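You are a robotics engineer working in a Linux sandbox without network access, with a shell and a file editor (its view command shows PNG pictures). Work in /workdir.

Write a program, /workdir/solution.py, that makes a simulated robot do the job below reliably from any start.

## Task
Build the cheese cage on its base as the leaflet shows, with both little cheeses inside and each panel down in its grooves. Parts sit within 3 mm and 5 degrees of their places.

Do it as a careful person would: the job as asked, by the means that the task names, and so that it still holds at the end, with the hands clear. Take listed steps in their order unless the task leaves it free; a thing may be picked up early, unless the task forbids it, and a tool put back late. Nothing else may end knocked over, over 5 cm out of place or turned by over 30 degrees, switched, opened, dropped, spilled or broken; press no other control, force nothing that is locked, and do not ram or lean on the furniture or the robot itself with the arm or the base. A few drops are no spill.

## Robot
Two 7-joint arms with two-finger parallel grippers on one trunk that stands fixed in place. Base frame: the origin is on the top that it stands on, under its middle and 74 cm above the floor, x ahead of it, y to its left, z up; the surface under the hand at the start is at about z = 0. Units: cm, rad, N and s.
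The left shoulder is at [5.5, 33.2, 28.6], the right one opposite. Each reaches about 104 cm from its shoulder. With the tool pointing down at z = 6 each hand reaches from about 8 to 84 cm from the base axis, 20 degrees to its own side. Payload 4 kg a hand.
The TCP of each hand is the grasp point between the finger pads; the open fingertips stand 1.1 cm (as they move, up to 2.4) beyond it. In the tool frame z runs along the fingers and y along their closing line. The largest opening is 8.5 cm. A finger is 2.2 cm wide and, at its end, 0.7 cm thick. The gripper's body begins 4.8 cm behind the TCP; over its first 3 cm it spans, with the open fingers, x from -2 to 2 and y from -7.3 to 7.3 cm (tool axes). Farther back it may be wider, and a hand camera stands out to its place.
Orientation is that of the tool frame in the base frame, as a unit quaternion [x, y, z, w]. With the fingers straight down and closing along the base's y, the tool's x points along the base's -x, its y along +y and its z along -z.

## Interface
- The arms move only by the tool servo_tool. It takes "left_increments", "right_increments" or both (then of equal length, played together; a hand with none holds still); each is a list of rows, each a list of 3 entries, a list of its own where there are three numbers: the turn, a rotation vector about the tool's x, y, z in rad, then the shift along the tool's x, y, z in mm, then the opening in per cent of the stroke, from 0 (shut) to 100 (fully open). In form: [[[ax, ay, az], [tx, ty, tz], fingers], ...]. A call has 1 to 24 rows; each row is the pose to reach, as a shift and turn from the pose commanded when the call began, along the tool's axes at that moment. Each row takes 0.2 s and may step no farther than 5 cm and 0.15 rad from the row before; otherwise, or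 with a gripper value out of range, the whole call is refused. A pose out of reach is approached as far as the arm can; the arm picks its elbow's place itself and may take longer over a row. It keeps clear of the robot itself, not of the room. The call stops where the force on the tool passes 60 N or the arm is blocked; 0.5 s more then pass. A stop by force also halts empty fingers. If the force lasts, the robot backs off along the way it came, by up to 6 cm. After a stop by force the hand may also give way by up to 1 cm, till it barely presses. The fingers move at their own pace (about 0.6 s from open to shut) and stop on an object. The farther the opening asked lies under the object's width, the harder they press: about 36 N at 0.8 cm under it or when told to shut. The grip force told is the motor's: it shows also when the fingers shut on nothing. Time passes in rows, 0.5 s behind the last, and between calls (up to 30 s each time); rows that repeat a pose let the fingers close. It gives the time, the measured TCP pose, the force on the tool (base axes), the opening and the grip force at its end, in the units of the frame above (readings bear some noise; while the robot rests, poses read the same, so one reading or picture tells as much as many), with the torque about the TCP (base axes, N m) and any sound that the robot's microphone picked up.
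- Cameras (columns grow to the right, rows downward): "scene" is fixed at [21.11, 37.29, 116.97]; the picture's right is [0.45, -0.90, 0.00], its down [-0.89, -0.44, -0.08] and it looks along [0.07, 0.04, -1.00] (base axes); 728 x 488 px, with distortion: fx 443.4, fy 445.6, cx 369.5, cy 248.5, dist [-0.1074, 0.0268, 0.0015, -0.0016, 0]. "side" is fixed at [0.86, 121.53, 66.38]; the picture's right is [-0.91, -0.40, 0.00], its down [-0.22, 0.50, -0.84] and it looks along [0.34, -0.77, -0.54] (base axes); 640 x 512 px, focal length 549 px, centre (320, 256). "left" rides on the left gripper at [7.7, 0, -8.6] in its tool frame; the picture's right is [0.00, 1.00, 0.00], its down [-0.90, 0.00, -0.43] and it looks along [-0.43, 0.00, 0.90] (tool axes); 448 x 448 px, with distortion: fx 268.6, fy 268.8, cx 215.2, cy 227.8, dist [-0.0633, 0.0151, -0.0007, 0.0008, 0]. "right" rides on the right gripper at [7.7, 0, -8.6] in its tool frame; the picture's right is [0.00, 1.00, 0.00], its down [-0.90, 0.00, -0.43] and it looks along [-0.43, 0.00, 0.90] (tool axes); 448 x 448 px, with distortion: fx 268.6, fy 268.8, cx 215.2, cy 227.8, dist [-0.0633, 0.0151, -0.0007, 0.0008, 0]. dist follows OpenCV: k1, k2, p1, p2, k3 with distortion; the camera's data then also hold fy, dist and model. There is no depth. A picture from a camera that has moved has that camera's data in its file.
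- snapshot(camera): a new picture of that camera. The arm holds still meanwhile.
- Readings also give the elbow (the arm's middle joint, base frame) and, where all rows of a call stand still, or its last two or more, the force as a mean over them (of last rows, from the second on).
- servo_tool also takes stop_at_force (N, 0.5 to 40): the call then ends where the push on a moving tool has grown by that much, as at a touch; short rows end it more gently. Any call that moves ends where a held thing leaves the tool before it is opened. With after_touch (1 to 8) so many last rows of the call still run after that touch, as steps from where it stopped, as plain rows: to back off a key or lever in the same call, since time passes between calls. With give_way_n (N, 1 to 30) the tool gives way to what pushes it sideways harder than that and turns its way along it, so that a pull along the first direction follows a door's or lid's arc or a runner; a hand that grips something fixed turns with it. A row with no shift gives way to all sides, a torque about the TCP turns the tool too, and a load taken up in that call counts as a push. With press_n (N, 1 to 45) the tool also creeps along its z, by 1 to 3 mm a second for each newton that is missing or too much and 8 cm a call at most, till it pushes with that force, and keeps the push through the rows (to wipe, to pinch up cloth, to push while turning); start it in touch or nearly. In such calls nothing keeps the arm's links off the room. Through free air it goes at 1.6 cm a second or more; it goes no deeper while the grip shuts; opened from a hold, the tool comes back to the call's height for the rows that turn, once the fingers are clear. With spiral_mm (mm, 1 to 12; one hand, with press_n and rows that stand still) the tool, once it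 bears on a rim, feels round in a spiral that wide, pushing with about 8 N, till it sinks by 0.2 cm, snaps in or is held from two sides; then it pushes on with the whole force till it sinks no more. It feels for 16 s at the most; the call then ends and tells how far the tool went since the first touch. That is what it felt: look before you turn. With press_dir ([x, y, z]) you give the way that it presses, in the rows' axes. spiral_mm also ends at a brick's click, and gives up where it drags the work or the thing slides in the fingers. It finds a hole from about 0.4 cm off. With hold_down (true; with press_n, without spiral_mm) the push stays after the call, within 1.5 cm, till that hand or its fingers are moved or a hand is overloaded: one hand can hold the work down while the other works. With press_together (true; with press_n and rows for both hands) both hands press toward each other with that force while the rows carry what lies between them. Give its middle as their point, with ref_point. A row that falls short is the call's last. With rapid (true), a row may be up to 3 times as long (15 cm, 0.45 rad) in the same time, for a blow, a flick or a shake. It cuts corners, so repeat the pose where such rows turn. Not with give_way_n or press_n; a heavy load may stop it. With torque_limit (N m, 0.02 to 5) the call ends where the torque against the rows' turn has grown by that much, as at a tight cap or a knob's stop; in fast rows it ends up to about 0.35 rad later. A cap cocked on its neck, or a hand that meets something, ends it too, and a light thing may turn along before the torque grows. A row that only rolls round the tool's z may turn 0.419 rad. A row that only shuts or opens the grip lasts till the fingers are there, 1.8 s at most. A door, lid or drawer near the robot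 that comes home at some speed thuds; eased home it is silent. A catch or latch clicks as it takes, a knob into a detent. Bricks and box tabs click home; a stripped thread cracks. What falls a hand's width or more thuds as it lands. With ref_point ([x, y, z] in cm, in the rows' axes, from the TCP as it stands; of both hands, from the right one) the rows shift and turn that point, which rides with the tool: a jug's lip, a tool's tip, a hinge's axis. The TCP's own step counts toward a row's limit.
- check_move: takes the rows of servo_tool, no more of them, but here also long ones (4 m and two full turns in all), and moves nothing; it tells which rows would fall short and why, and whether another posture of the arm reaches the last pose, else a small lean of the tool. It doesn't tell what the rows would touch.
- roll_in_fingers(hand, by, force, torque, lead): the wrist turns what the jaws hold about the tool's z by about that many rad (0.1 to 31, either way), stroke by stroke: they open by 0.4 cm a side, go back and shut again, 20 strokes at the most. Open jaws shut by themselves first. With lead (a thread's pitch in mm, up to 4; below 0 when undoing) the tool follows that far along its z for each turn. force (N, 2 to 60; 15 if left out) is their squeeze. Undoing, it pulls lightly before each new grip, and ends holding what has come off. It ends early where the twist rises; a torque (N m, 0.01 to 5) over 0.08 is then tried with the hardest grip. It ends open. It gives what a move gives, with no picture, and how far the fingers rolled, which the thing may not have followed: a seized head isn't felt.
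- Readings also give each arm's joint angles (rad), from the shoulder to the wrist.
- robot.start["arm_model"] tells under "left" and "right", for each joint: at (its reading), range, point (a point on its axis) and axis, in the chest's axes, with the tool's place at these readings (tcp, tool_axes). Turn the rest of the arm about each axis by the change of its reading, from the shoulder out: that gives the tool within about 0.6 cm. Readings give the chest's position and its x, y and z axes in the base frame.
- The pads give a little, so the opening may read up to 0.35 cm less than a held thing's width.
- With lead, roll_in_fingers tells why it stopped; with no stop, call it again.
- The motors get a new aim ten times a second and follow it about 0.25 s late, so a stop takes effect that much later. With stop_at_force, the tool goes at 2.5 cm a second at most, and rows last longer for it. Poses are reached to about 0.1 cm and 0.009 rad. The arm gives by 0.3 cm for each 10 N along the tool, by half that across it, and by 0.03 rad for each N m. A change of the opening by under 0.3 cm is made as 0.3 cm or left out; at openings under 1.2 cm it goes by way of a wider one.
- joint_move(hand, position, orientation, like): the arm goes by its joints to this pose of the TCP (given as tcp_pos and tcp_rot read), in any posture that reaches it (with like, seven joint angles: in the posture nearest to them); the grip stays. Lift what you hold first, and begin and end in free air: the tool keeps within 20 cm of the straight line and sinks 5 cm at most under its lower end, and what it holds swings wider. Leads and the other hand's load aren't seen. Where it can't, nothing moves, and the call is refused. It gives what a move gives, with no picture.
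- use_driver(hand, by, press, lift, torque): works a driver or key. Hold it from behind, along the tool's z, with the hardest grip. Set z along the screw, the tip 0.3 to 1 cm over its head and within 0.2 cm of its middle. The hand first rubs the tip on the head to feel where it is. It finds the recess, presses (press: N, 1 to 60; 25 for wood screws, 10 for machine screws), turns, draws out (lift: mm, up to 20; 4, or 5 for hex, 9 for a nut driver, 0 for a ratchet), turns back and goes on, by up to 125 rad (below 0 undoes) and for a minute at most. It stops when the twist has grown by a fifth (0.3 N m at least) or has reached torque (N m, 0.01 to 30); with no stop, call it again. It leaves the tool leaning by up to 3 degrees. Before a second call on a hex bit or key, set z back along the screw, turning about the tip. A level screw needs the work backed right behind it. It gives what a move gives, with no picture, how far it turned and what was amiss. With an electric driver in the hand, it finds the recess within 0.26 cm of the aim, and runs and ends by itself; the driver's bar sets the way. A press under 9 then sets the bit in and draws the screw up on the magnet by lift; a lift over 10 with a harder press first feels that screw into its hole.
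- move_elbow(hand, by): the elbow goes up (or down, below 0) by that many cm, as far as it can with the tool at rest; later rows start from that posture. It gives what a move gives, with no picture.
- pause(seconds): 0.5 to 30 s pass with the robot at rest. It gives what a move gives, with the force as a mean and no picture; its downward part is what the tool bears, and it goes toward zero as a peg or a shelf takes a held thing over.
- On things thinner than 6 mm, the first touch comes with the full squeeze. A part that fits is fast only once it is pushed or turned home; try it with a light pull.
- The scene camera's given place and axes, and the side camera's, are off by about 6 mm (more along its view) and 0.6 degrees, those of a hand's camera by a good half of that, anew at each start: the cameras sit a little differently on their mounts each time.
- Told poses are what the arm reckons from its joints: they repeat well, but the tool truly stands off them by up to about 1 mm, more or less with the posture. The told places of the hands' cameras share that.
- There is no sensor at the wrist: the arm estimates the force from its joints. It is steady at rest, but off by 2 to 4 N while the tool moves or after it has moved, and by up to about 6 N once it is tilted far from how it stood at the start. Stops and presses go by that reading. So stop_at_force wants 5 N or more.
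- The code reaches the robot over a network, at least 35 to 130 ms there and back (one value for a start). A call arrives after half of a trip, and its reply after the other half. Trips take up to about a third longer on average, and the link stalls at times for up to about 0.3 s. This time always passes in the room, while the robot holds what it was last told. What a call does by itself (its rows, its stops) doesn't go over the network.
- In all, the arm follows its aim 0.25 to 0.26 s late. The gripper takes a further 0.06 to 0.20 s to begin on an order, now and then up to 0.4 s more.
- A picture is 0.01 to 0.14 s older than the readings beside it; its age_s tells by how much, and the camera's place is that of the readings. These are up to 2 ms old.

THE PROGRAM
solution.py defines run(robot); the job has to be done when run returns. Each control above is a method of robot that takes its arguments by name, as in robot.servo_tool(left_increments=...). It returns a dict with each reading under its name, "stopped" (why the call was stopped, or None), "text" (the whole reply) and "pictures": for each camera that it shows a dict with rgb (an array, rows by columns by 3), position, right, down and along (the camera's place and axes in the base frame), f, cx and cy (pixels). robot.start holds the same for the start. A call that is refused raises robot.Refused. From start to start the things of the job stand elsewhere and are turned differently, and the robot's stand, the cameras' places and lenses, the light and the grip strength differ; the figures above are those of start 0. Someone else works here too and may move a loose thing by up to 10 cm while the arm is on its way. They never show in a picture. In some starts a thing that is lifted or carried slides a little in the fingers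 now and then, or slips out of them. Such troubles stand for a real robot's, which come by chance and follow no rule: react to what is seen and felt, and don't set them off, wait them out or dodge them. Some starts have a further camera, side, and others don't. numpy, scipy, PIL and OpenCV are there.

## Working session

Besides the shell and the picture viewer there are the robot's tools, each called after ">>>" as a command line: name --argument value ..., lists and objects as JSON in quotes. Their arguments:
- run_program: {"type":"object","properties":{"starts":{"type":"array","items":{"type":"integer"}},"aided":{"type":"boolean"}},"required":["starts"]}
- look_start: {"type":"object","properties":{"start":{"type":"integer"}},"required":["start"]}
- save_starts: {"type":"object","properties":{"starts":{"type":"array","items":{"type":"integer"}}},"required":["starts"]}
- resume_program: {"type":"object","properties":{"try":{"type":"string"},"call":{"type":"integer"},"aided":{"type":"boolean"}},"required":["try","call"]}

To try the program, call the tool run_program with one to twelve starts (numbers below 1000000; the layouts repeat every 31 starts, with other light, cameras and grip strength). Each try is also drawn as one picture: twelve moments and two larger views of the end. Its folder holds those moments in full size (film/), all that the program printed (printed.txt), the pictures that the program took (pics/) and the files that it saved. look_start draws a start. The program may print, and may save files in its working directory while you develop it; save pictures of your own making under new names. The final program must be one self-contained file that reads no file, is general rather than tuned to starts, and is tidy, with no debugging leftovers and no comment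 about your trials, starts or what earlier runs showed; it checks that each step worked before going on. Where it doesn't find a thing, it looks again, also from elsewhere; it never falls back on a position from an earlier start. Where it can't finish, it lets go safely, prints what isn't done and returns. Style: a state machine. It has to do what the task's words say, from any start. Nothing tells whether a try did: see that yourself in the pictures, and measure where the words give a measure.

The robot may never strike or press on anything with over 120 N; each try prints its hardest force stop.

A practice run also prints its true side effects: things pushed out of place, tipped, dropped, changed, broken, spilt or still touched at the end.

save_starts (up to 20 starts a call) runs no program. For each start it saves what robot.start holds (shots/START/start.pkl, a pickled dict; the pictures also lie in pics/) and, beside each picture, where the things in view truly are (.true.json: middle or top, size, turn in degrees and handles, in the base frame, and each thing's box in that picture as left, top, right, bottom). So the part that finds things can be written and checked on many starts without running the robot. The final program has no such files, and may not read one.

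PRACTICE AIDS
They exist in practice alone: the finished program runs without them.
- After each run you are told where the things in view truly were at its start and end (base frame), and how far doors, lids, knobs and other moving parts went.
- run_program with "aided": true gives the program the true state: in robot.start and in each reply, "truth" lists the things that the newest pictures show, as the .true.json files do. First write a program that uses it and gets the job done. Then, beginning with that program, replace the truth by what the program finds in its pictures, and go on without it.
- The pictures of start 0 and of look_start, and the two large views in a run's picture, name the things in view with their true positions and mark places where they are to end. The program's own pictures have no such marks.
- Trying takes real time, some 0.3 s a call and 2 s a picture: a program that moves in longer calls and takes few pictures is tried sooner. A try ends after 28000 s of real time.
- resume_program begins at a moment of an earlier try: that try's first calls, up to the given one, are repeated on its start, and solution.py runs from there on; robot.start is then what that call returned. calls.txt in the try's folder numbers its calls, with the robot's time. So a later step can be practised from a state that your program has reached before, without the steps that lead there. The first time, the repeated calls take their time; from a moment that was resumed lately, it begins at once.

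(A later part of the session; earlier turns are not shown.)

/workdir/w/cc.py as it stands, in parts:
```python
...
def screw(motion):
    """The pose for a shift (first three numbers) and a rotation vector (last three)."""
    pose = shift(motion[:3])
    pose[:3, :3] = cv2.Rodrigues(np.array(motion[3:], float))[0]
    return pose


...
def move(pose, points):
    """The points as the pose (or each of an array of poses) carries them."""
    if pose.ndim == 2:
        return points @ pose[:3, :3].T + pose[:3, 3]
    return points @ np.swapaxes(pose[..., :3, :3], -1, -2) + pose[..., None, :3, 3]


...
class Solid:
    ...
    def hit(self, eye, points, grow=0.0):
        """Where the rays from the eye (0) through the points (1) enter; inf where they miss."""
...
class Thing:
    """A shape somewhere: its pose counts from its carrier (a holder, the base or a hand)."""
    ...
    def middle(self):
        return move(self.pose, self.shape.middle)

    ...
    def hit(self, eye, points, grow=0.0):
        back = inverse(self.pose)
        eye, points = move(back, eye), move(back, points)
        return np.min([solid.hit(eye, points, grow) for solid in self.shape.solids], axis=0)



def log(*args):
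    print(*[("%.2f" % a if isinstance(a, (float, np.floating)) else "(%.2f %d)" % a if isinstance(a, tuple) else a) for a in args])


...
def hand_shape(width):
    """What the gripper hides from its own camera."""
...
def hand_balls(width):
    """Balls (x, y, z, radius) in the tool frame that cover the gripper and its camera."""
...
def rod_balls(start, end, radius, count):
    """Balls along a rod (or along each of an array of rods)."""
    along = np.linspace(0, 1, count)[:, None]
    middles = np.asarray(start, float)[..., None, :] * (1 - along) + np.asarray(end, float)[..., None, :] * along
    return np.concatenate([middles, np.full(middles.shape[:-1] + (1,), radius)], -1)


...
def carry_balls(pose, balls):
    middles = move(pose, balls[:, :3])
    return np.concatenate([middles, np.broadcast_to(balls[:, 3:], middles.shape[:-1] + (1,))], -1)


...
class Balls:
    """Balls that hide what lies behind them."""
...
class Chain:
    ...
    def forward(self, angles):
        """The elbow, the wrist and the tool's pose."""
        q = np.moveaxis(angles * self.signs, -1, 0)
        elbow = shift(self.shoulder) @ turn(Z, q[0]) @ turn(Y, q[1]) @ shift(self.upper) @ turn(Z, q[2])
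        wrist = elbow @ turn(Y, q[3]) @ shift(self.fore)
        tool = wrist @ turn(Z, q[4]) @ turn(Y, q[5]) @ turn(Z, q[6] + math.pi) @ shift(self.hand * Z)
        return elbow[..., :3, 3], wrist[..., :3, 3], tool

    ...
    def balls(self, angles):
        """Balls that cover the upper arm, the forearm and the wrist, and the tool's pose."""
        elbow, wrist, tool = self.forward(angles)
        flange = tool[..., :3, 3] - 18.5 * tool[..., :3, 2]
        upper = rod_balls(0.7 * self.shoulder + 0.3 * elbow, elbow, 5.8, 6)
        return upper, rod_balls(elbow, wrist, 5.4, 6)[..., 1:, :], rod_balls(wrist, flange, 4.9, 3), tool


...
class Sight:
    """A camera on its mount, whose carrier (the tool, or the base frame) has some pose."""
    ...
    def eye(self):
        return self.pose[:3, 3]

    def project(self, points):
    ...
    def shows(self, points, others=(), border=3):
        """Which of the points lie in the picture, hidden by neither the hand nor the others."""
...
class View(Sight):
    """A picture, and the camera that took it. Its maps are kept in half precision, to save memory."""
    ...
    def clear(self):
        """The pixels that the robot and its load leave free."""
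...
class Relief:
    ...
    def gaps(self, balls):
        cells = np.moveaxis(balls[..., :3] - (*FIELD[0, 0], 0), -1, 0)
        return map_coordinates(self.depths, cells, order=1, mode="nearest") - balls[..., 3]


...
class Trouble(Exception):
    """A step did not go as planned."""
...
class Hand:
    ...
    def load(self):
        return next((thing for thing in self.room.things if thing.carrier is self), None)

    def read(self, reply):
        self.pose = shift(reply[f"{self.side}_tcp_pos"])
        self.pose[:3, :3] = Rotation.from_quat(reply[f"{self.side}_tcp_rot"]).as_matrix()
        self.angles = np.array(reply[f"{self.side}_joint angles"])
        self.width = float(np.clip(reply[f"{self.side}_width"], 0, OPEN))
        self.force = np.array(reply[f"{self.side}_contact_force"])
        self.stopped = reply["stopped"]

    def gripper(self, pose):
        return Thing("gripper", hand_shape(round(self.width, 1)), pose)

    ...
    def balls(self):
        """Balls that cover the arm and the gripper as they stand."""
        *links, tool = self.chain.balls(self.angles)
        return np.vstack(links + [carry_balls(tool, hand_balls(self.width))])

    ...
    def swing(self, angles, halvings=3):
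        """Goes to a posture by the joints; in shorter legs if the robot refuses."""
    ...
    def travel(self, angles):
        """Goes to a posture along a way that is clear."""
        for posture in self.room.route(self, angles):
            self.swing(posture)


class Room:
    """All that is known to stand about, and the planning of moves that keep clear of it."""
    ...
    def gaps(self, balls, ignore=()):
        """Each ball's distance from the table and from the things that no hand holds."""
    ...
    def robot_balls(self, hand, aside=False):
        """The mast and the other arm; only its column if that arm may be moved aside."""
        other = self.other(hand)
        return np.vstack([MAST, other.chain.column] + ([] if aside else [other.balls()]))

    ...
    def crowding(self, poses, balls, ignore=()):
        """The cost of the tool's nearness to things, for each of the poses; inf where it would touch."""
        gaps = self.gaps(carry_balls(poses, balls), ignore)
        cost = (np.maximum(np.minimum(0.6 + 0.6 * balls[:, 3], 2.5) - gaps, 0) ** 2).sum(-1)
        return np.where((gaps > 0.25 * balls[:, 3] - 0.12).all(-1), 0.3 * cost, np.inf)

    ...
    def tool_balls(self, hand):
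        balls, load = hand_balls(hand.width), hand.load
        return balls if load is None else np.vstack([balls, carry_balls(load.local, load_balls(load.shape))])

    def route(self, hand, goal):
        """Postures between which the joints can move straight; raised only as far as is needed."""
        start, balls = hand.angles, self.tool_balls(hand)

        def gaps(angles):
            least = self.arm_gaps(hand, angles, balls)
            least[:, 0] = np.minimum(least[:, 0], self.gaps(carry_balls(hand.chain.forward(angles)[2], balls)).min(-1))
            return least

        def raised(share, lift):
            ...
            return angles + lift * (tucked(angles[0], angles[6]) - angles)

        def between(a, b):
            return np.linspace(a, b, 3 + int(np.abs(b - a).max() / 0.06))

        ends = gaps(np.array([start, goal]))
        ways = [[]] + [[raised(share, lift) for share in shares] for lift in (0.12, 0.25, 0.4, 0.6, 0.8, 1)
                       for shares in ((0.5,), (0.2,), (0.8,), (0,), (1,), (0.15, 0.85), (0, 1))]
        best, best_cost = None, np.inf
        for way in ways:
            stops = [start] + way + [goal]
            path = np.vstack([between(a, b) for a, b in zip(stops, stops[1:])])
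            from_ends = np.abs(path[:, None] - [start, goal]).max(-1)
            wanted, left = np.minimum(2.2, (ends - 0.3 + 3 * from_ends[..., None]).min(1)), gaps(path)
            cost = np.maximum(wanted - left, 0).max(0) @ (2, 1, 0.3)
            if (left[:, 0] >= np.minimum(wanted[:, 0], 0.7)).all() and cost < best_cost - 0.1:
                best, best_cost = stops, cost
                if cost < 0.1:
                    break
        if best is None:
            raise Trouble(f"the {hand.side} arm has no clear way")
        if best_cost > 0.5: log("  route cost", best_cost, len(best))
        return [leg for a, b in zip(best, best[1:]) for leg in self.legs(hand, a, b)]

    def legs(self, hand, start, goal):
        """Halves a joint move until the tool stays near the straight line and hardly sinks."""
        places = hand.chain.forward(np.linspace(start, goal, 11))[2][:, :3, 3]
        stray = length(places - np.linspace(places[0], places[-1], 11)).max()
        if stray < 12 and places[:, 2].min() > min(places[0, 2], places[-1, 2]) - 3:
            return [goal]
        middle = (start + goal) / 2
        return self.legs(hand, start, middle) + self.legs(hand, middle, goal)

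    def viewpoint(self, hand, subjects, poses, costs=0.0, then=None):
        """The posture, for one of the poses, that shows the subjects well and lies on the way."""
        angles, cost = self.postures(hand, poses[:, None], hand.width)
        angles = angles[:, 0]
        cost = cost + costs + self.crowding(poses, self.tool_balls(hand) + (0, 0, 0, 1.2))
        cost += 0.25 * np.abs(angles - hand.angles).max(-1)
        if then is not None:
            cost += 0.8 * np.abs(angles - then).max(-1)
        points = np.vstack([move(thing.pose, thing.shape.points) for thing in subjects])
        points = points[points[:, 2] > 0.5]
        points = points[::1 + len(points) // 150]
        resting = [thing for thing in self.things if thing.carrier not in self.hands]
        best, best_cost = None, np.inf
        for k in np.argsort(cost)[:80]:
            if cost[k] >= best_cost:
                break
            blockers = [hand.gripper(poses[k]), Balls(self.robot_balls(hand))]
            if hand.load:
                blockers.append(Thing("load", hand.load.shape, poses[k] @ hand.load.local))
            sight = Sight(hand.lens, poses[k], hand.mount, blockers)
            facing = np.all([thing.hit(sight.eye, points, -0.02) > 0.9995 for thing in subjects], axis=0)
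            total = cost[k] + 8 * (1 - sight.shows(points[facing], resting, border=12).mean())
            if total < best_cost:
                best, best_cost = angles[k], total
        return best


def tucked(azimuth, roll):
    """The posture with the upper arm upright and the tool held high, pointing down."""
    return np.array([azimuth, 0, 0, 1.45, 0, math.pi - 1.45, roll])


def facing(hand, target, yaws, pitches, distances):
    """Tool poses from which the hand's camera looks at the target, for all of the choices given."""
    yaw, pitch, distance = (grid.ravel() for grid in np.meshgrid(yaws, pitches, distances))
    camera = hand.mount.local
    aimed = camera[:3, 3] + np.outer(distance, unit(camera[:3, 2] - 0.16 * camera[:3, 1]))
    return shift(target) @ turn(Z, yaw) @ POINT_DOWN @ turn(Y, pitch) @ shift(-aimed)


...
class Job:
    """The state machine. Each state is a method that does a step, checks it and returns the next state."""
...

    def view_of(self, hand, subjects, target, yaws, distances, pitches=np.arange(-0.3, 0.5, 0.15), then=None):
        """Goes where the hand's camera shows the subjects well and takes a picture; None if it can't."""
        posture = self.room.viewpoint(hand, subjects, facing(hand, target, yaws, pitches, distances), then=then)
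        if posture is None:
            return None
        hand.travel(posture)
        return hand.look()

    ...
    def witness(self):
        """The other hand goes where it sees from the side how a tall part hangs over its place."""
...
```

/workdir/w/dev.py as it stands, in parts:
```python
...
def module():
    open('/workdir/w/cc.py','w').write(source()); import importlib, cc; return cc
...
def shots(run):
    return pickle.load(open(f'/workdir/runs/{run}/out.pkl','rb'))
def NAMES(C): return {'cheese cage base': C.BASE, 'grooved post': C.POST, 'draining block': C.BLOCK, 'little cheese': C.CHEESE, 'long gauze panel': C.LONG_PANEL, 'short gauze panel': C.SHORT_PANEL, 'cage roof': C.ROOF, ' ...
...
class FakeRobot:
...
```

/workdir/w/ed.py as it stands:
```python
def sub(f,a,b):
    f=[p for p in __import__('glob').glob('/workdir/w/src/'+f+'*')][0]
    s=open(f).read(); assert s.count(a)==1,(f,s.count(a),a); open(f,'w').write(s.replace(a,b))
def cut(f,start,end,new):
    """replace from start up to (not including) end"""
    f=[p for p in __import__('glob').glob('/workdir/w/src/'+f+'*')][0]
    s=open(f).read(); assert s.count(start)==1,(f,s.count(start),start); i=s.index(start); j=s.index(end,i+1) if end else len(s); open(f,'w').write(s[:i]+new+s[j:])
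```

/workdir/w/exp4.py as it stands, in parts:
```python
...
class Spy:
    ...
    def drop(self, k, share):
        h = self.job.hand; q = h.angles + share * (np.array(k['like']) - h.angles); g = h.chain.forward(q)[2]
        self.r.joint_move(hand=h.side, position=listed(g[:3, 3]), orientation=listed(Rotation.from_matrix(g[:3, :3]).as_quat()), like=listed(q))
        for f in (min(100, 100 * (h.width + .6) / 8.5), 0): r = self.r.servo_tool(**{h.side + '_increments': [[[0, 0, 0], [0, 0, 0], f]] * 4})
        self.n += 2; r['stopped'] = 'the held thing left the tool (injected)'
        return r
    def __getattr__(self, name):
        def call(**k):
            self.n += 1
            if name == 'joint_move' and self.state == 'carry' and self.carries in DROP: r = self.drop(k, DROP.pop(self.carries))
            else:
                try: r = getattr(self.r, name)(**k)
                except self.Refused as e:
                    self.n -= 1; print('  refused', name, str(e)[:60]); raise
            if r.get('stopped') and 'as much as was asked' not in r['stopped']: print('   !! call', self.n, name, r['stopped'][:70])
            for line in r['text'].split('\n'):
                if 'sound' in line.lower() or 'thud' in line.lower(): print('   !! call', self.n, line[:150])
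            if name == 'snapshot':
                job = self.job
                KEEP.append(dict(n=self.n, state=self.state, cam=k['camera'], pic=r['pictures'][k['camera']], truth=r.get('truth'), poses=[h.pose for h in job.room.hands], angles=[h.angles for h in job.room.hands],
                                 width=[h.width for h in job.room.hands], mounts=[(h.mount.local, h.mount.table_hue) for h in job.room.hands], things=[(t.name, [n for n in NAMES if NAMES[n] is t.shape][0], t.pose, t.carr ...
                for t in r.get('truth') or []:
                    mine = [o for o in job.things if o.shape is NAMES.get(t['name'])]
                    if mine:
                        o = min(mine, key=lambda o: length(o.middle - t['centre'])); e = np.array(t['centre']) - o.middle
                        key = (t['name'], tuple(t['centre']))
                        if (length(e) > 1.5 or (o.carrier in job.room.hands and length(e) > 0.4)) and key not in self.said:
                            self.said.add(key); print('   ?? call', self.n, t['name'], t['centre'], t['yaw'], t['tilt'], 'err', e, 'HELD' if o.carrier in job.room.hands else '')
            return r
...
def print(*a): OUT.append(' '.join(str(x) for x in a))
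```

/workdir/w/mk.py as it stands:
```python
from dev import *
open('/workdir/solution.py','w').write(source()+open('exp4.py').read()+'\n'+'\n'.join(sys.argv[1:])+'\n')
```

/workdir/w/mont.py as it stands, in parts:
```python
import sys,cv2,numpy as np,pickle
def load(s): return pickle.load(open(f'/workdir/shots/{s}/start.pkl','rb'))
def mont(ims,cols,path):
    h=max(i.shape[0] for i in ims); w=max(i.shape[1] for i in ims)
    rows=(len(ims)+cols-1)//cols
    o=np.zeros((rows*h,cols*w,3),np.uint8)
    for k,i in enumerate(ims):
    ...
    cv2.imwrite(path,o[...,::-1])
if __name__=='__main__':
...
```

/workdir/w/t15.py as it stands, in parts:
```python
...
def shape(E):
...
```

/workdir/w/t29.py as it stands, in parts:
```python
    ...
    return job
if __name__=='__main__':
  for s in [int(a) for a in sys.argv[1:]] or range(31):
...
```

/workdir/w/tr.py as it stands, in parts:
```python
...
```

View /workdir/w/a.png

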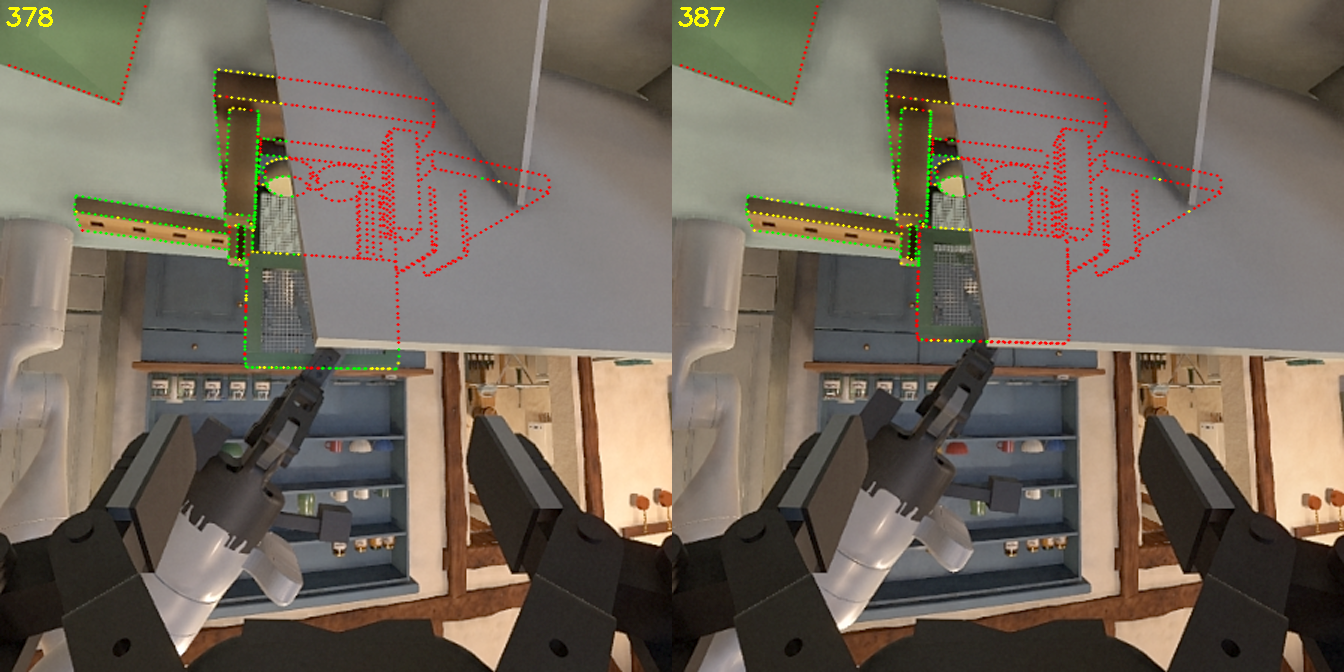

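```bash
cd /workdir/w; python3 - <<'E'
from ed import *
sub('60','''        """Goes to a posture along a way that is clear."""
        for posture in self.room.route(self, angles):
            self.swing(posture)''','''        """Goes to a posture along a way that is clear."""
        postures, _ = self.room.route(self, angles)
        if not postures:
            raise Trouble(f"the {self.side} arm has no clear way")
        for posture in postures:
            self.swing(posture)''')
sub('60','''"""Postures between which the joints can move straight; raised only as far as is needed."""''',
 '''"""Postures between which the joints can move straight, raised only as far as is needed, and their cost."""''')
sub('60','best, best_cost = None, np.inf\n        for way in ways:','best, best_cost = [], np.inf\n        for way in ways:')
cut('60','''        if best is None:
            raise Trouble(f"the {hand.side} arm has no clear way")''','''    def legs(''','''        return [leg for a, b in zip(best, best[1:]) for leg in self.legs(hand, a, b)], best_cost

''')
cut('60','    def viewpoint(','''

def tucked''','''    def viewpoint(self, hand, subjects, poses, costs=0.0):
        """The posture, for one of the poses, that shows the subjects well and is easy to get to; or None."""
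        angles, cost = self.postures(hand, poses[:, None], hand.width)
        angles, eyes = angles[:, 0], (poses @ hand.mount.local)[:, :3, 3]
        cost = cost + costs + self.crowding(poses, self.tool_balls(hand) + (0, 0, 0, 1.2))
        cost += 0.25 * np.abs(angles - hand.angles).max(-1)
        cost += 1.2 * np.maximum(-self.clutter.gaps(rod_balls(eyes, subjects[-1].middle, 3, 16)[:, :13]).min(-1), 0)
        points = np.vstack([move(thing.pose, thing.shape.points) for thing in subjects])
        points = points[points[:, 2] > 0.2]
        points = points[::1 + len(points) // 150]
        resting = [thing for thing in self.things if thing.carrier not in self.hands]
        best, best_cost = None, np.inf
        for k in np.argsort(cost)[:80]:
            if cost[k] >= best_cost:
                break
            blockers = [hand.gripper(poses[k]), Balls(self.robot_balls(hand))]
            if hand.load:
                blockers.append(Thing("load", hand.load.shape, poses[k] @ hand.load.local))
            sight = Sight(hand.lens, poses[k], hand.mount, blockers)
            in_front = np.all([thing.hit(sight.eye, points, -0.02) > 0.9995 for thing in subjects], axis=0)
            total = cost[k] + 8 * (1 - sight.shows(points[in_front], resting, border=12).mean())
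            if total < best_cost:
                total += self.route(hand, angles[k])[1]
            if total < best_cost:
                best, best_cost = angles[k], total
        log("  viewpoint", best_cost)
        return best
''')
sub('70','def view_of(self, hand, subjects, target, yaws, distances, pitches=np.arange(-0.3, 0.5, 0.15), then=None):','def view_of(self, hand, subjects, target, yaws, distances, pitches=np.arange(-0.3, 0.5, 0.15)):')
sub('70',', facing(hand, target, yaws, pitches, distances), then=then)',', facing(hand, target, yaws, pitches, distances))')
E
cat >> dev.py <<'E'
def state_at(C,run,n):
    """the pickled job of a run at the last state entry with call <= n; (state name, job, data)"""
    import io
    d=shots(run); n=max(k for k in d['states'] if k<=n); name,data=d['states'][n]
    CONST={**{('shape',k):s for k,s in NAMES(C).items()},**{('kind',k.name):k for k in C.KINDS}}
    class U(pickle.Unpickler):
        def persistent_load(self,k): return getattr(C,k[1]) if k[0]=='class' else FakeRobot(d) if k[0]=='robot' else d['big'][k[1]] if k[0]=='big' else CONST[tuple(k)]
    job=U(io.BytesIO(data)).load()
    for k,v in vars(C.Job(FakeRobot(d))).items(): vars(job).setdefault(k,v)
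    return name,job,d
E
cat > t31.py <<'E'
from dev import *
import time,re
C=module()
for run in ('025_start141','025_start146','025_start135','025_start142'):
  for n in sorted({int(l.split()[-1]) for l in open(f'/workdir/runs/{run}/log.txt') if l.startswith('[witness')})[:5]:
    d=shots(run); name,job,d=state_at(C,run,n)
    other=job.room.other(job.hand); got=[]; other.travel=got.append; job.watcher=None
    t=time.process_time(); print(run,n,name,end=' '); job.witness()
    if got: p=other.chain.forward(got[0])[2]; print('   eye',(p@other.mount.local)[:3,3].round(),'part',job.plan.part.middle.round(),'cpu %.1f'%(time.process_time()-t))
E
python3 t31.py
```

```text
025_start141 338 witness   viewpoint 2.99
   eye [45. 20. 31.] part [45. -4. 21.] cpu 0.2
025_start141 375 witness   viewpoint 3.40
   eye [32. 28. 30.] part [45.  6. 20.] cpu 0.2
025_start141 415 witness   viewpoint 2.97
   eye [26. -5. 25.] part [52.  2. 20.] cpu 0.4
025_start141 453 witness   viewpoint 3.43
   eye [14.  7. 30.] part [38.  1. 20.] cpu 1.8
025_start141 458 witness   viewpoint 3.46
   eye [14.  7. 31.] part [38.  1. 20.] cpu 1.7
025_start146 255 witness   viewpoint 2.80
   eye [ 44. -33.  25.] part [44. -6. 20.] cpu 0.5
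025_start146 295 witness   viewpoint 2.81
   eye [ 37. -41.  30.] part [ 44. -17.  20.] cpu 0.2
025_start146 328 witness   viewpoint 2.99
   eye [25. -5. 25.] part [ 51. -12.  20.] cpu 0.4
025_start146 364 witness   viewpoint 4.66
   eye [  6. -20.  34.] part [ 37. -12.  20.] cpu 6.5
025_start146 370 witness   viewpoint 4.55
   eye [ 55. -23.  35.] part [ 37. -12.  20.] cpu 6.8
025_start135 326 witness   viewpoint 3.75
   eye [ 56. -35.  31.] part [ 39. -17.  20.] cpu 3.2
025_start135 332 witness   viewpoint 3.84
   eye [ 51. -39.  31.] part [ 39. -17.  20.] cpu 4.0
025_start135 338 witness   viewpoint 3.74
   eye [ 56. -35.  31.] part [ 39. -17.  20.] cpu 3.6
025_start135 344 witness   viewpoint 3.74
   eye [ 56. -35.  31.] part [ 39. -17.  20.] cpu 3.7
025_start135 350 witness   viewpoint 3.82
   eye [ 51. -39.  31.] part [ 39. -17.  20.] cpu 4.1
025_start142 314 witness   viewpoint 2.96
   eye [18.  3. 30.] part [25. 27. 20.] cpu 0.1
025_start142 355 witness   viewpoint 3.10
   eye [27. 13. 30.] part [27. 38. 20.] cpu 0.1
025_start142 395 witness   viewpoint 4.24
   eye [48. 16. 35.] part [33. 31. 20.] cpu 0.1
025_start142 428 witness   viewpoint 3.25
   eye [42. 21. 25.] part [18. 34. 20.] cpu 0.2
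```

```bash
cd /workdir/w; python3 - <<'E'
s=open('exp4.py').read()
s=s.replace("""        h = self.job.hand; q = h.angles + share * (np.array(k['like']) - h.angles); g = h.chain.forward(q)[2]
""","""        share, tilt = share if isinstance(share, tuple) else (share, 0)
        h = self.job.hand; q = h.angles + share * (np.array(k['like']) - h.angles); g = h.chain.forward(q)[2]
        a = 2.4 * self.n; g[:3, :3] = screw(np.r_[0, 0, 0, tilt * math.cos(a), tilt * math.sin(a), 0])[:3, :3] @ g[:3, :3]
""")
s=s.replace("""        self.n += 2; r['stopped']""","""        self.n += 3; r['stopped']""")
s=s.replace("""            if name == 'joint_move' and self.state == 'carry' and self.carries in DROP: r = self.drop(k, DROP.pop(self.carries))""","""            if name == 'joint_move' and self.state == 'carry' and self.carries in DROP: self.n -= 1; r = self.drop(k, DROP.pop(self.carries))""")
open('exp4.py','w').write(s)
E
python3 mk.py 'DROPS={151:{4:(.1,0),5:(.5,.1),6:(.9,.05),7:(.3,.15)},152:{4:(.7,.1),5:(.05,.05),6:(1,0),7:(.4,0)},153:{4:(.2,.1),5:(.6,0),6:(.8,.15),7:(1,.1)},154:{8:(.05,0),9:(.5,0)},155:{8:(.9,.05),9:(.3,.05)},156:{10:(.1,.05),11:(.7,0)},157:{10:(1,0),11:(.4,.1)},158:{1:(.5,.1),2:(.5,.2),3:(.9,.3),15:(.5,.1),14:(.5,0)}}'
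```

```text
(no output)
```

>>> run_program --starts '[151,152,153,154,155,156,157,158]' --aided true

```text
start 151: the program ran to its end; ended at 1114 s after 616 calls; force stops 0; side effects: none; picture: runs/026_start151/film.png
truly, at the start (base frame, cm): cheese cage base middle [25.7, 30.6, 1.6], turned -19.0 degrees; grooved post middle [15.1, 64.2, 6.6], turned -67.0 degrees; grooved post middle [17.5, 58.7, 6.6], turned -67.0 degrees; grooved post middle [19.8, 53.2, 6.6], turned -67.0 degrees; grooved post middle [22.1, 47.6, 6.6], turned -67.0 degrees; draining block middle [38.2, 54.0, 0.9], turned -76.0 degrees; little cheese middle [11.9, -9.0, 1.1], turned 113.0 degrees; little cheese middle [33.2, -16.7, 1.9], turned 0.0 degrees; long gauze panel middle [24.4, 2.0, 5.6], turned -4.0 degrees; long gauze panel middle [24.7, 6.4, 5.6], turned -4.0 degrees; short gauze panel middle [25.0, 10.8, 5.6], turned -4.0 degrees; short gauze panel middle [25.3, 15.2, 5.6], turned -4.0 degrees; cage roof middle [61.9, 57.9, 2.7], turned -14.0 degrees; panel holder middle [24.8, 8.6, 1.1], turned -4.0 degrees; leaflet middle [59.6, 16.0, 13.3], turned -76.0 degrees; small beech board middle [32.1, -12.9, 0.4], turned -100.0 degrees
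truly, at the end (base frame, cm): cheese cage base middle [25.7, 30.6, 1.6], turned -19.0 degrees; grooved post middle [24.4, 42.8, 2.3], turned 91.0 degrees; grooved post middle [42.4, 42.8, 1.3], turned -33.0 degrees; grooved post middle [19.8, 53.1, 6.6], turned -67.0 degrees; grooved post middle [10.3, 40.4, 1.3], turned -111.0 degrees; draining block middle [25.7, 30.7, 3.5], turned 161.0 degrees; little cheese middle [28.4, 29.7, 4.9], turned 124.0 degrees; little cheese middle [23.0, 31.5, 4.9], turned 11.0 degrees; long gauze panel middle [24.4, 2.0, 5.6], turned -4.0 degrees; long gauze panel middle [24.7, 6.4, 5.6], turned -4.0 degrees; short gauze panel middle [25.0, 10.8, 5.6], turned -4.0 degrees; short gauze panel middle [25.3, 15.2, 5.6], turned -4.0 degrees; cage roof middle [61.9, 57.9, 2.7], turned -14.0 degrees
placed 3 misses 0 cpu 146 | !! call 156 joint_move the held thing left the tool (injected) | carry: the right arm the held thing left the tool (injected) | DROPPED post | ?? call 165 grooved post [10.3, 40.4, 1.3] -111.0 90 err [ -9.38 -12.73  -5.24] | approach: a post is not in its holder | ?? call 241 grooved post [19.4, 54.2, 6.8] -67.0 12 err [ 2.   -4.54  0.26] | !! call 318 joint_move the held thing left the tool (injected) | carry: the left arm the held thing left the tool (injected) | DROPPED post | ?? call 324 gro

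start 152: the program ran to its end; ended at 1102 s after 626 calls; force stops 0; side effects: none; picture: runs/026_start152/film.png
truly, at the start (base frame, cm): cheese cage base middle [20.0, 61.3, 1.6], turned -12.0 degrees; grooved post middle [1.8, 95.5, 6.6], turned -64.0 degrees; grooved post middle [4.4, 90.1, 6.6], turned -64.0 degrees; grooved post middle [7.1, 84.7, 6.6], turned -64.0 degrees; grooved post middle [9.8, 79.3, 6.6], turned -64.0 degrees; draining block middle [21.8, 78.8, 0.9], turned -91.0 degrees; little cheese middle [24.9, 22.0, 1.1], turned 78.0 degrees; little cheese middle [8.4, 10.1, 1.1], turned -96.0 degrees; long gauze panel middle [22.1, 32.0, 5.6], turned 8.0 degrees; long gauze panel middle [21.5, 36.4, 5.6], turned 8.0 degrees; short gauze panel middle [21.0, 40.7, 5.6], turned 8.0 degrees; short gauze panel middle [20.4, 45.1, 5.6], turned 8.0 degrees; cage roof middle [43.8, 84.1, 2.7], turned -105.0 degrees; leaflet middle [54.9, -4.0, 13.3], turned -90.0 degrees; oak stave middle [21.3, 0.7, 5.2], turned -90.0 degrees; steel hoop middle [33.5, -4.5, 1.0], turned -90.0 degrees
truly, at the end (base frame, cm): cheese cage base middle [20.1, 61.3, 1.6], turned -12.0 degrees; grooved post middle [7.4, 87.3, 8.3], turned -77.0 degrees; grooved post middle [5.5, 89.5, 8.3], turned -64.0 degrees; grooved post middle [12.9, 74.4, 5.9], turned -88.0 degrees; grooved post middle [13.9, 68.2, 6.8], turned -102.0 degrees; draining block middle [20.0, 61.4, 3.5], turned 168.0 degrees; little cheese middle [22.8, 60.8, 4.9], turned 66.0 degrees; little cheese middle [17.3, 61.9, 4.9], turned 28.0 degrees; long gauze panel middle [22.1, 32.0, 5.6], turned 8.0 degrees; long gauze panel middle [21.5, 36.4, 5.6], turned 8.0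 degrees; short gauze panel middle [21.0, 40.7, 5.6], turned 8.0 degrees; short gauze panel middle [20.4, 45.1, 5.6], turned 8.0 degrees; cage roof middle [43.8, 84.1, 2.7], turned -105.0 degrees
placed 3 misses 0 cpu 135 | !! call 160 joint_move the held thing left the tool (injected) | carry: the left arm the held thing left the tool (injected) | DROPPED post | ?? call 166 grooved post [12.9, 74.4, 5.9] -88.0 0 err [ 3.11 -4.95 -0.64] | !! call 246 joint_move the held thing left the tool (injected) | carry: the left arm the held thing left the tool (injected) | DROPPED post | ?? call 251 grooved post [5.5, 89.5, 8.3] -64.0 0 err [ 3.71 -5.96  1.76] | !! call 329 joint_move the held thing left the tool (injected)

start 153: the program ran to its end; ended at 1143 s after 619 calls; force stops 0; side effects: none; picture: runs/026_start153/film.png
truly, at the start (base frame, cm): cheese cage base middle [32.9, 30.5, 1.6], turned 177.0 degrees; grooved post middle [28.3, 64.3, 6.6], turned -91.0 degrees; grooved post middle [28.2, 58.3, 6.6], turned -91.0 degrees; grooved post middle [28.0, 52.3, 6.6], turned -91.0 degrees; grooved post middle [27.9, 46.3, 6.6], turned -91.0 degrees; draining block middle [16.3, 46.3, 0.9], turned -95.0 degrees; little cheese middle [15.6, -9.1, 1.6], turned -88.0 degrees; little cheese middle [15.3, 17.6, 1.1], turned -102.0 degrees; long gauze panel middle [31.9, 3.6, 5.6], turned -6.0 degrees; long gauze panel middle [32.4, 8.0, 5.6], turned -6.0 degrees; short gauze panel middle [32.9, 12.3, 5.6], turned -6.0 degrees; short gauze panel middle [33.4, 16.7, 5.6], turned -6.0 degrees; cage roof middle [45.7, 58.8, 2.7], turned -70.0 degrees; post holder middle [28.1, 55.3, 1.2], turned -91.0 degrees; panel holder middle [32.6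, 10.1, 1.1], turned -6.0 degrees; small beech board middle [15.6, -1.1, 0.4], turned -123.0 degrees
truly, at the end (base frame, cm): cheese cage base middle [32.9, 30.5, 1.6], turned 177.0 degrees; grooved post middle [38.8, 48.1, 5.9], turned -148.0 degrees; grooved post middle [37.3, 52.2, 2.2], turned 20.0 degrees; grooved post middle [19.3, 52.0, 1.3], turned 174.0 degrees; grooved post middle [49.7, 30.9, 1.3], turned -19.0 degrees; draining block middle [33.0, 30.6, 3.5], turned 177.0 degrees; little cheese middle [35.8, 30.4, 4.9], turned -62.0 degrees; little cheese middle [30.0, 30.7, 4.9], turned -46.0 degrees; long gauze panel middle [31.9, 3.6, 5.6], turned -6.0 degrees; long gauze panel middle [32.4, 8.0, 5.6], turned -6.0 degrees; short gauze panel middle [32.9, 12.3, 5.6], turned -6.0 degrees; short gauze panel middle [33.4, 16.7, 5.6], turned -6.0 degrees; cage roof middle [45.7, 58.8, 2.7], turned -70.0 degrees
placed 3 misses 0 cpu 148 | !! call 156 joint_move the held thing left the tool (injected) | carry: the left arm the held thing left the tool (injected) | DROPPED post | ?? call 162 grooved post [37.2, 52.2, 2.2] 20.0 76 err [ 9.1  -0.06 -4.34] | !! call 239 joint_move the held thing left the tool (injected) | carry: the left arm the held thing left the tool (injected) | DROPPED post | ?? call 244 grooved post [38.8, 48.1, 5.9] -148.0 0 err [10.87  1.81 -0.64] | !! call 327 joint_move the held thing left the tool (injected

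start 154: the program ran to its end; ended at 549 s after 304 calls; force stops 0; side effects: none; picture: runs/026_start154/film.png
truly, at the start (base frame, cm): cheese cage base middle [43.1, -8.9, 1.6], turned -93.0 degrees; grooved post middle [12.0, -18.8, 6.6], turned 16.0 degrees; grooved post middle [17.8, -17.2, 6.6], turned 16.0 degrees; grooved post middle [23.5, -15.5, 6.6], turned 16.0 degrees; grooved post middle [29.3, -13.9, 6.6], turned 16.0 degrees; draining block middle [16.5, -2.9, 0.9], turned 2.0 degrees; little cheese middle [82.2, 3.5, 1.7], turned -54.0 degrees; little cheese middle [94.7, -15.7, 1.1], turned -112.0 degrees; long gauze panel middle [70.4, -7.8, 5.6], turned 93.0 degrees; long gauze panel middle [66.0, -8.1, 5.6], turned 93.0 degrees; short gauze panel middle [61.6, -8.3, 5.6], turned 93.0 degrees; short gauze panel middle [57.2, -8.6, 5.6], turned 93.0 degrees; cage roof middle [22.0, 14.5, 2.7], turned 27.0 degrees; leaflet middle [64.6, 20.9, 13.3], turned -3.0 degrees; panel holder middle [63.8, -8.2, 1.1], turned 93.0 degrees; post holder middle [20.6, -16.4, 1.2], turned 16.0 degrees
truly, at the end (base frame, cm): cheese cage base middle [43.1, -8.9, 1.6], turned -93.0 degrees; grooved post middle [38.1, -1.1, 6.8], turned -93.0 degrees; grooved post middle [48.2, -16.7, 6.8], turned 87.0 degrees; grooved post middle [49.0, -1.8, 6.8], turned 177.0 degrees; grooved post middle [37.3, -16.1, 6.8], turned -3.0 degrees; draining block middle [43.2, -8.8, 3.5], turned -93.0 degrees; little cheese middle [43.0, -11.8, 4.9], turned -31.0 degrees; little cheese middle [43.2, -6.0, 4.9], turned -160.0 degrees; long gauze panel middle [70.9, -7.8, 5.5], turned 93.0 degrees; long gauze panel middle [68.2, -6.4, 6.4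], turned 93.0 degrees; short gauze panel middle [61.6, -8.3, 5.6], turned 93.0 degrees; short gauze panel middle [57.2, -8.6, 5.6], turned 93.0 degrees; cage roof middle [22.0, 14.5, 2.7], turned 27.0 degrees; leaflet middle [15.0, 58.1, 13.3], turned 180.0 degrees
placed 7 misses 0 cpu 40 | !! call 248 joint_move the held thing left the tool (injected) | carry: the left arm the held thing left the tool (injected) | DROPPED panel | ?? call 254 long gauze panel [68.2, -6.4, 6.4] 93.0 34 err [-2.18  1.46  0.8 ] | choose: there is no way to put a long panel in place | choose: there is no way to put a long panel in place | choose: there is no way to put a long panel in place | choose: there is no way to put a long panel in place | choose: there is no way to put a long panel in place | c

start 155: the program ran to its end; ended at 1194 s after 682 calls; force stops 0; side effects: none; picture: runs/026_start155/film.png
truly, at the start (base frame, cm): cheese cage base middle [27.1, 42.6, 1.6], turned -176.0 degrees; grooved post middle [18.4, 73.5, 6.6], turned -84.0 degrees; grooved post middle [19.1, 67.6, 6.6], turned -84.0 degrees; grooved post middle [19.7, 61.6, 6.6], turned -84.0 degrees; grooved post middle [20.3, 55.6, 6.6], turned -84.0 degrees; draining block middle [33.0, 74.7, 0.9], turned 108.0 degrees; little cheese middle [44.1, 19.7, 1.1], turned 76.0 degrees; little cheese middle [16.6, 2.1, 1.5], turned -36.0 degrees; long gauze panel middle [25.1, 13.0, 5.6], turned -15.0 degrees; long gauze panel middle [26.3, 17.3, 5.6], turned -15.0 degrees; short gauze panel middle [27.4, 21.5, 5.6], turned -15.0 degrees; short gauze panel middle [28.6, 25.7, 5.6], turned -15.0 degrees; cage roof middle [53.9, 68.3, 2.7], turned -104.0 degrees; oak stave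 middle [31.3, -19.3, 5.2], turned -90.0 degrees; oak stave middle [26.5, -19.3, 5.2], turned -90.0 degrees; post holder middle [19.4, 64.6, 1.2], turned -84.0 degrees
truly, at the end (base frame, cm): cheese cage base middle [27.1, 42.6, 1.6], turned -176.0 degrees; grooved post middle [20.0, 36.6, 6.8], turned 4.0 degrees; grooved post middle [34.1, 49.0, 6.9], turned -176.0 degrees; grooved post middle [34.9, 37.1, 6.9], turned 94.0 degrees; grooved post middle [19.2, 47.5, 6.8], turned -86.0 degrees; draining block middle [27.0, 42.6, 3.5], turned 4.0 degrees; little cheese middle [29.9, 42.7, 4.9], turned 69.0 degrees; little cheese middle [24.2, 42.3, 4.9], turned -31.0 degrees; long gauze panel middle [28.0, 43.1, 6.9], turned -3.0 degrees; long gauze panel middle [49.2, 18.7, 0.3], turned -179.0 degrees; short gauze panel middle [27.4, 21.5, 5.6], turned -15.0 degrees; short gauze panel middle [28.4, 25.5, 5.6], turned -15.0 degrees; cage roof middle [53.9, 68.3, 2.7], turned -104.0 degrees
placed 7 misses 0 cpu 133 | !! call 252 joint_move the held thing left the tool (injected) | carry: the left arm the held thing left the tool (injected) | DROPPED panel | ?? call 258 long gauze panel [28.0, 43.1, 6.9] -3.0 66 err [ 1.73 25.88  1.3 ] | !! call 337 joint_move the held thing left the tool (injected) | carry: the left arm the held thing left the tool (injected) | DROPPED panel | choose: there is no way to put a long panel in place | choose: there is no way to put a long panel in place | choose: there is no way

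start 156: the program ran to its end; ended at 1189 s after 672 calls; force stops 0; side effects: none; picture: runs/026_start156/film.png
truly, at the start (base frame, cm): cheese cage base middle [43.7, -20.8, 1.6], turned 105.0 degrees; grooved post middle [7.6, -19.4, 6.6], turned 19.0 degrees; grooved post middle [13.2, -17.4, 6.6], turned 19.0 degrees; grooved post middle [18.9, -15.5, 6.6], turned 19.0 degrees; grooved post middle [24.6, -13.5, 6.6], turned 19.0 degrees; draining block middle [26.1, -3.3, 0.9], turned -171.0 degrees; little cheese middle [58.6, 2.3, 1.1], turned -99.0 degrees; little cheese middle [77.1, -31.2, 1.1], turned 145.0 degrees; long gauze panel middle [72.2, -12.7, 5.6], turned 88.0 degrees; long gauze panel middle [67.8, -12.5, 5.6], turned 88.0 degrees; short gauze panel middle [63.4, -12.4, 5.6], turned 88.0 degrees; short gauze panel middle [59.0, -12.2, 5.6], turned 88.0 degrees; cage roof middle [24.3, 18.0, 2.7], turned -6.0 degrees; leaflet middle [59.6, 22.5, 13.3], turned -5.0 degrees; post holder middle [16.1, -16.5, 1.2], turned 19.0 degrees; panel holder middle [65.6, -12.5, 1.1], turned 88.0 degrees
truly, at the end (base frame, cm): cheese cage base middle [43.7, -20.8, 1.6], turned 105.0 degrees; grooved post middle [47.0, -12.2, 6.8], turned -165.0 degrees; grooved post middle [50.9, -26.6, 6.8], turned 105.0 degrees; grooved post middle [36.4, -15.1, 6.8], turned -75.0 degrees; grooved post middle [40.3, -29.5, 6.8], turned 15.0 degrees; draining block middle [43.7, -20.8, 3.5], turned 105.0 degrees; little cheese middle [42.9, -18.1, 4.9], turned -144.0 degrees; little cheese middle [44.5, -23.6, 4.9], turned 129.0 degrees; long gauze panel middle [38.3, -22.2, 7.6], turned 105.0 degrees; long gauze panel middle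 [48.9, -19.4, 7.6], turned 105.0 degrees; short gauze panel middle [59.8, -23.8, 1.7], turned 115.0 degrees; short gauze panel middle [51.2, -35.8, 0.3], turned -100.0 degrees; cage roof middle [24.3, 18.0, 2.7], turned -6.0 degrees; leaflet middle [15.0, 58.1, 13.3], turned 180.0 degrees
placed 9 misses 0 cpu 101 | !! call 345 joint_move the held thing left the tool (injected) | carry: the right arm the held thing left the tool (injected) | DROPPED panel | ?? call 351 short gauze panel [51.2, -35.8, 0.3] -100.0 90 err [-12.15 -23.34  -5.3 ] | !! call 401 joint_move the held thing left the tool (injected) | carry: the right arm the held thing left the tool (injected) | DROPPED panel | ?? call 407 short gauze panel [59.8, -23.8, 1.7] 115.0 84 err [13.43 12.44 -3.25] | grasp: the panel is not where it was | a

start 157: the program ran to its end; ended at 882 s after 511 calls; force stops 0; side effects: none; picture: runs/026_start157/film.png
truly, at the start (base frame, cm): cheese cage base middle [44.3, -5.0, 1.6], turned -102.0 degrees; grooved post middle [11.2, -12.4, 6.6], turned -19.0 degrees; grooved post middle [16.9, -14.3, 6.6], turned -19.0 degrees; grooved post middle [22.6, -16.2, 6.6], turned -19.0 degrees; grooved post middle [28.3, -18.1, 6.6], turned -19.0 degrees; draining block middle [17.7, -1.7, 0.9], turned 14.0 degrees; little cheese middle [61.5, 8.1, 1.1], turned -14.0 degrees; little cheese middle [76.5, -20.2, 1.1], turned -14.0 degrees; long gauze panel middle [72.9, -5.7, 5.6], turned 95.0 degrees; long gauze panel middle [68.5, -6.1, 5.6], turned 95.0 degrees; short gauze panel middle [64.2, -6.5, 5.6], turned 95.0 degrees; short gauze panel middle [59.8, -6.9, 5.6], turned 95.0 degrees; cage roof middle [15.8, 13.2, 2.7], turned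 1.0 degrees; leaflet middle [54.6, 25.6, 13.3], turned -9.0 degrees; post holder middle [19.7, -15.2, 1.2], turned -19.0 degrees; panel holder middle [66.3, -6.3, 1.1], turned 95.0 degrees
truly, at the end (base frame, cm): cheese cage base middle [44.3, -5.0, 1.6], turned -102.0 degrees; grooved post middle [48.1, -13.4, 6.8], turned 78.0 degrees; grooved post middle [51.1, 1.2, 6.8], turned 167.0 degrees; grooved post middle [40.4, 3.4, 6.8], turned -102.0 degrees; grooved post middle [37.3, -11.2, 6.8], turned -12.0 degrees; draining block middle [44.3, -5.0, 3.5], turned 78.0 degrees; little cheese middle [43.8, -7.8, 4.9], turned -56.0 degrees; little cheese middle [44.9, -2.2, 4.9], turned 49.0 degrees; long gauze panel middle [38.9, -3.9, 7.6], turned 78.0 degrees; long gauze panel middle [49.6, -6.1, 7.6], turned 79.0 degrees; short gauze panel middle [53.3, -6.8, 3.8], turned 79.0 degrees; short gauze panel middle [45.7, 2.4, 7.6], turned 168.0 degrees; cage roof middle [15.8, 13.2, 2.7], turned 1.0 degrees; leaflet middle [15.0, 58.1, 13.3], turned 180.0 degrees
placed 9 misses 0 cpu 76 | !! call 331 joint_move the held thing left the tool (injected) | carry: the left arm the held thing left the tool (injected) | DROPPED panel | ?? call 338 short gauze panel [45.7, 2.4, 7.6] 168.0 0 err [-18.44   8.87   2.  ] | approach: the panel is not where it was | !! call 460 joint_move the held thing left the tool (injected) | carry: the left arm the held thing left the tool (injected) | DROPPED panel | choose: there is no way to put a short panel in place | choose: there is no way to put a

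start 158: the program ran to its end; ended at 789 s after 435 calls; force stops 0; side effects: none; picture: runs/026_start158/film.png
truly, at the start (base frame, cm): cheese cage base middle [29.4, 40.3, 1.6], turned -97.0 degrees; grooved post middle [9.5, 65.4, 6.6], turned -86.0 degrees; grooved post middle [10.0, 59.4, 6.6], turned -86.0 degrees; grooved post middle [10.4, 53.4, 6.6], turned -86.0 degrees; grooved post middle [10.9, 47.5, 6.6], turned -86.0 degrees; draining block middle [32.0, 73.9, 0.9], turned -93.0 degrees; little cheese middle [41.1, 19.7, 1.1], turned -111.0 degrees; little cheese middle [10.4, 19.3, 1.1], turned 102.0 degrees; long gauze panel middle [27.5, 12.4, 5.6], turned 0.0 degrees; long gauze panel middle [27.5, 16.8, 5.6], turned 0.0 degrees; short gauze panel middle [27.5, 21.2, 5.6], turned 0.0 degrees; short gauze panel middle [27.5, 25.6, 5.6], turned 0.0 degrees; cage roof middle [50.9, 67.8, 2.7], turned -98.0 degrees; leaflet middle [61.9, 32.3, 13.3], turned -80.0 degrees; small beech board middle [24.0, 1.0, 0.4], turned -90.0 degrees; oak stave middle [31.3, -19.3, 5.2], turned -90.0 degrees
truly, at the end (base frame, cm): cheese cage base middle [29.4, 40.3, 1.6], turned -97.0 degrees; grooved post middle [9.5, 65.4, 6.6], turned -86.0 degrees; grooved post middle [10.0, 59.4, 6.6], turned -86.0 degrees; grooved post middle [10.4, 53.4, 6.6], turned -86.0 degrees; grooved post middle [10.9, 47.5, 6.6], turned -86.0 degrees; draining block middle [29.0, 42.1, 3.9], turned -81.0 degrees; little cheese middle [41.1, 19.7, 1.1], turned -111.0 degrees; little cheese middle [10.4, 19.3, 1.1], turned 102.0 degrees; long gauze panel middle [27.5, 12.4, 5.6], turned 0.0 degrees; long gauze panel middle [27.5, 16.8, 5.6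], turned 0.0 degrees; short gauze panel middle [27.5, 21.2, 5.6], turned 0.0 degrees; short gauze panel middle [27.5, 25.6, 5.6], turned 0.0 degrees; cage roof middle [50.9, 67.8, 2.7], turned -98.0 degrees
placed 0 misses 0 cpu 77 | !! call 55 joint_move the held thing left the tool (injected) | carry: the left arm the held thing left the tool (injected) | DROPPED draining block | !! call 107 joint_move the held thing left the tool (injected) | carry: the left arm the held thing left the tool (injected) | DROPPED draining block | !! call 161 joint_move the held thing left the tool (injected) | carry: the left arm the held thing left the tool (injected) | DROPPED draining block | choose: there is no way to put a draining blo
```

```bash
cd /workdir/w; cat > cases.py <<'E'
"""drop cases: for each survey after a drop, its views and the true place of the dropped part"""
from dev import *
import re
def cases(C,pats=('026_*',)):
  for f in sorted(x for p in pats for x in glob.glob('/workdir/runs/%s/log.txt'%p)):
    run=f.split('/')[3]; L=open(f).read().split('\n')
    for i,l in enumerate(L):
        if l.startswith('DROPPED'):
            n=int(next(x for x in L[i:] if x.startswith('[survey]')).split()[-1]); r=int(next(x for x in L[:i][::-1] if x.startswith('[recover]')).split()[-1])
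            yield run,r,n
def case(C,run,r,n):
    _,before,d=state_at(C,run,r); name,job,d=state_at(C,run,n)
    S=[s for s in d['shots'] if s['n']>n][:15]; V=[]
    for s in S:
        k={'left':0,'right':1}.get(s['cam']); bl=[] if k is None else [C.Thing('g',C.hand_shape(8.5),s['poses'][k])]; balls=[C.MAST]
        for j,h in enumerate(job.room.hands):
            *links,tool=h.chain.balls(s['angles'][j]); balls+=([] if j==k else links+[C.carry_balls(tool,C.hand_balls(8.5))])+[h.chain.column]
        v=C.View(s['pic'],np.eye(4) if k is None else s['poses'][k],job.room.scene_mount if k is None else job.room.hands[k].mount,bl+[C.Balls(np.vstack(balls))]); v.cam=s['cam']; v.shot=s; V.append(v)
    part=job.plan.part; kind=[k for k,s in NAMES(C).items() if s is part.shape][0]
    T=[]
    for s in S:
        for t in s['truth'] or []:
            if t['name']==kind and not any(np.linalg.norm(np.subtract(o['centre'],t['centre']))<.3 for o in T) and not any(o.shape is part.shape and np.linalg.norm(o.middle-t['centre'])<.6 for o in job.things): T.append(t)
    return job,V,part,before.plan.part.pose,T
if __name__=='__main__':
    C=module(); ims=[]; seen=[]
    for run,r,n in cases(C):
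        job,V,part,fell,T=case(C,run,r,n)
        T=[t for t in T if (run,tuple(np.round(t['centre']))) not in seen]; seen+=[(run,tuple(np.round(t['centre']))) for t in T]
        print(run,r,n,part.name,'from',C.move(fell,part.shape.middle).round(),[(t['centre'],t['yaw'],t['tilt']) for t in T])
        for t in T[:1]:
            c=np.array([t['centre']]); vs=[v for v in V if v.cam!='scene' and v.shows(c,border=30)[0]]
            if not vs: continue
            v=min(vs,key=lambda v:np.linalg.norm(v.eye-c[0])); u=v.project(c)[0]
            im=cv2.warpAffine(v.lens['rgb'],np.array([[2,0,140-2*u[0]],[0,2,140-2*u[1]]]),(280,280)); cv2.putText(im,run[-3:]+' %d'%n,(4,18),0,.6,(255,255,0),2); ims.append(im)
    mont(ims,6,'a.png')
E
python3 cases.py
```

```text
026_start151 156 159 post from [22. 46. 21.] [([19.4, 54.2, 6.8], -67.0, 12), ([10.3, 40.4, 1.3], -111.0, 90)]
026_start151 318 321 post from [32. 46. 21.] [([24.4, 42.8, 2.3], 91.0, 83)]
026_start151 476 479 post from [34. 37. 21.] [([42.4, 42.8, 1.3], -33.0, 90), ([19.8, 53.1, 6.6], -67.0, 0)]
026_start152 160 163 post from [13. 74. 22.] [([12.9, 74.4, 5.9], -88.0, 0)]
026_start152 246 249 post from [ 5. 89. 22.] [([5.5, 89.5, 8.3], -64.0, 0)]
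026_start152 329 332 post from [14. 68. 21.] [([13.9, 68.2, 6.8], -102.0, 0)]
026_start152 487 490 post from [ 7. 87. 25.] [([7.4, 87.3, 8.3], -77.0, 0)]
026_start153 156 159 post from [32. 54. 21.] [([37.2, 52.2, 2.2], 20.0, 76)]
026_start153 239 242 post from [39. 48. 21.] [([38.8, 48.1, 5.9], -148.0, 0)]
026_start153 327 330 post from [40. 31. 21.] [([49.7, 30.9, 1.3], -19.0, 90)]
026_start153 411 414 post from [31. 53. 32.] [([19.3, 52.0, 1.3], 174.0, 90)]
026_start154 248 251 panel from [65. -8. 20.] [([68.2, -6.4, 6.4], 93.0, 34)]
026_start155 252 255 panel from [29. 45. 20.] [([28.0, 43.1, 6.9], -3.0, 66)]
026_start155 337 340 panel from [31. 26. 20.] [([49.2, 18.7, 0.3], -179.0, 90)]
026_start156 345 348 panel from [ 58. -14.  21.] [([51.2, -35.8, 0.3], -100.0, 90)]
026_start156 401 404 panel from [ 52. -24.  21.] [([59.8, -23.8, 1.7], 115.0, 84)]
026_start157 331 334 panel from [46.  2. 20.] [([45.7, 2.4, 7.6], 168.0, 0)]
026_start157 460 463 panel from [58. -5. 21.] [([53.3, -6.8, 3.8], 79.0, 42)]
026_start158 55 58 draining block from [35. 57. 18.] [([35.5, 56.9, 0.9], -97.0, 0)]
026_start158 107 110 draining block from [34. 48. 17.] [([35.8, 60.8, 0.9], 73.0, 180)]
026_start158 161 164 draining block from [29. 42. 16.] [([29.0, 42.1, 3.9], -81.0, 176)]
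```

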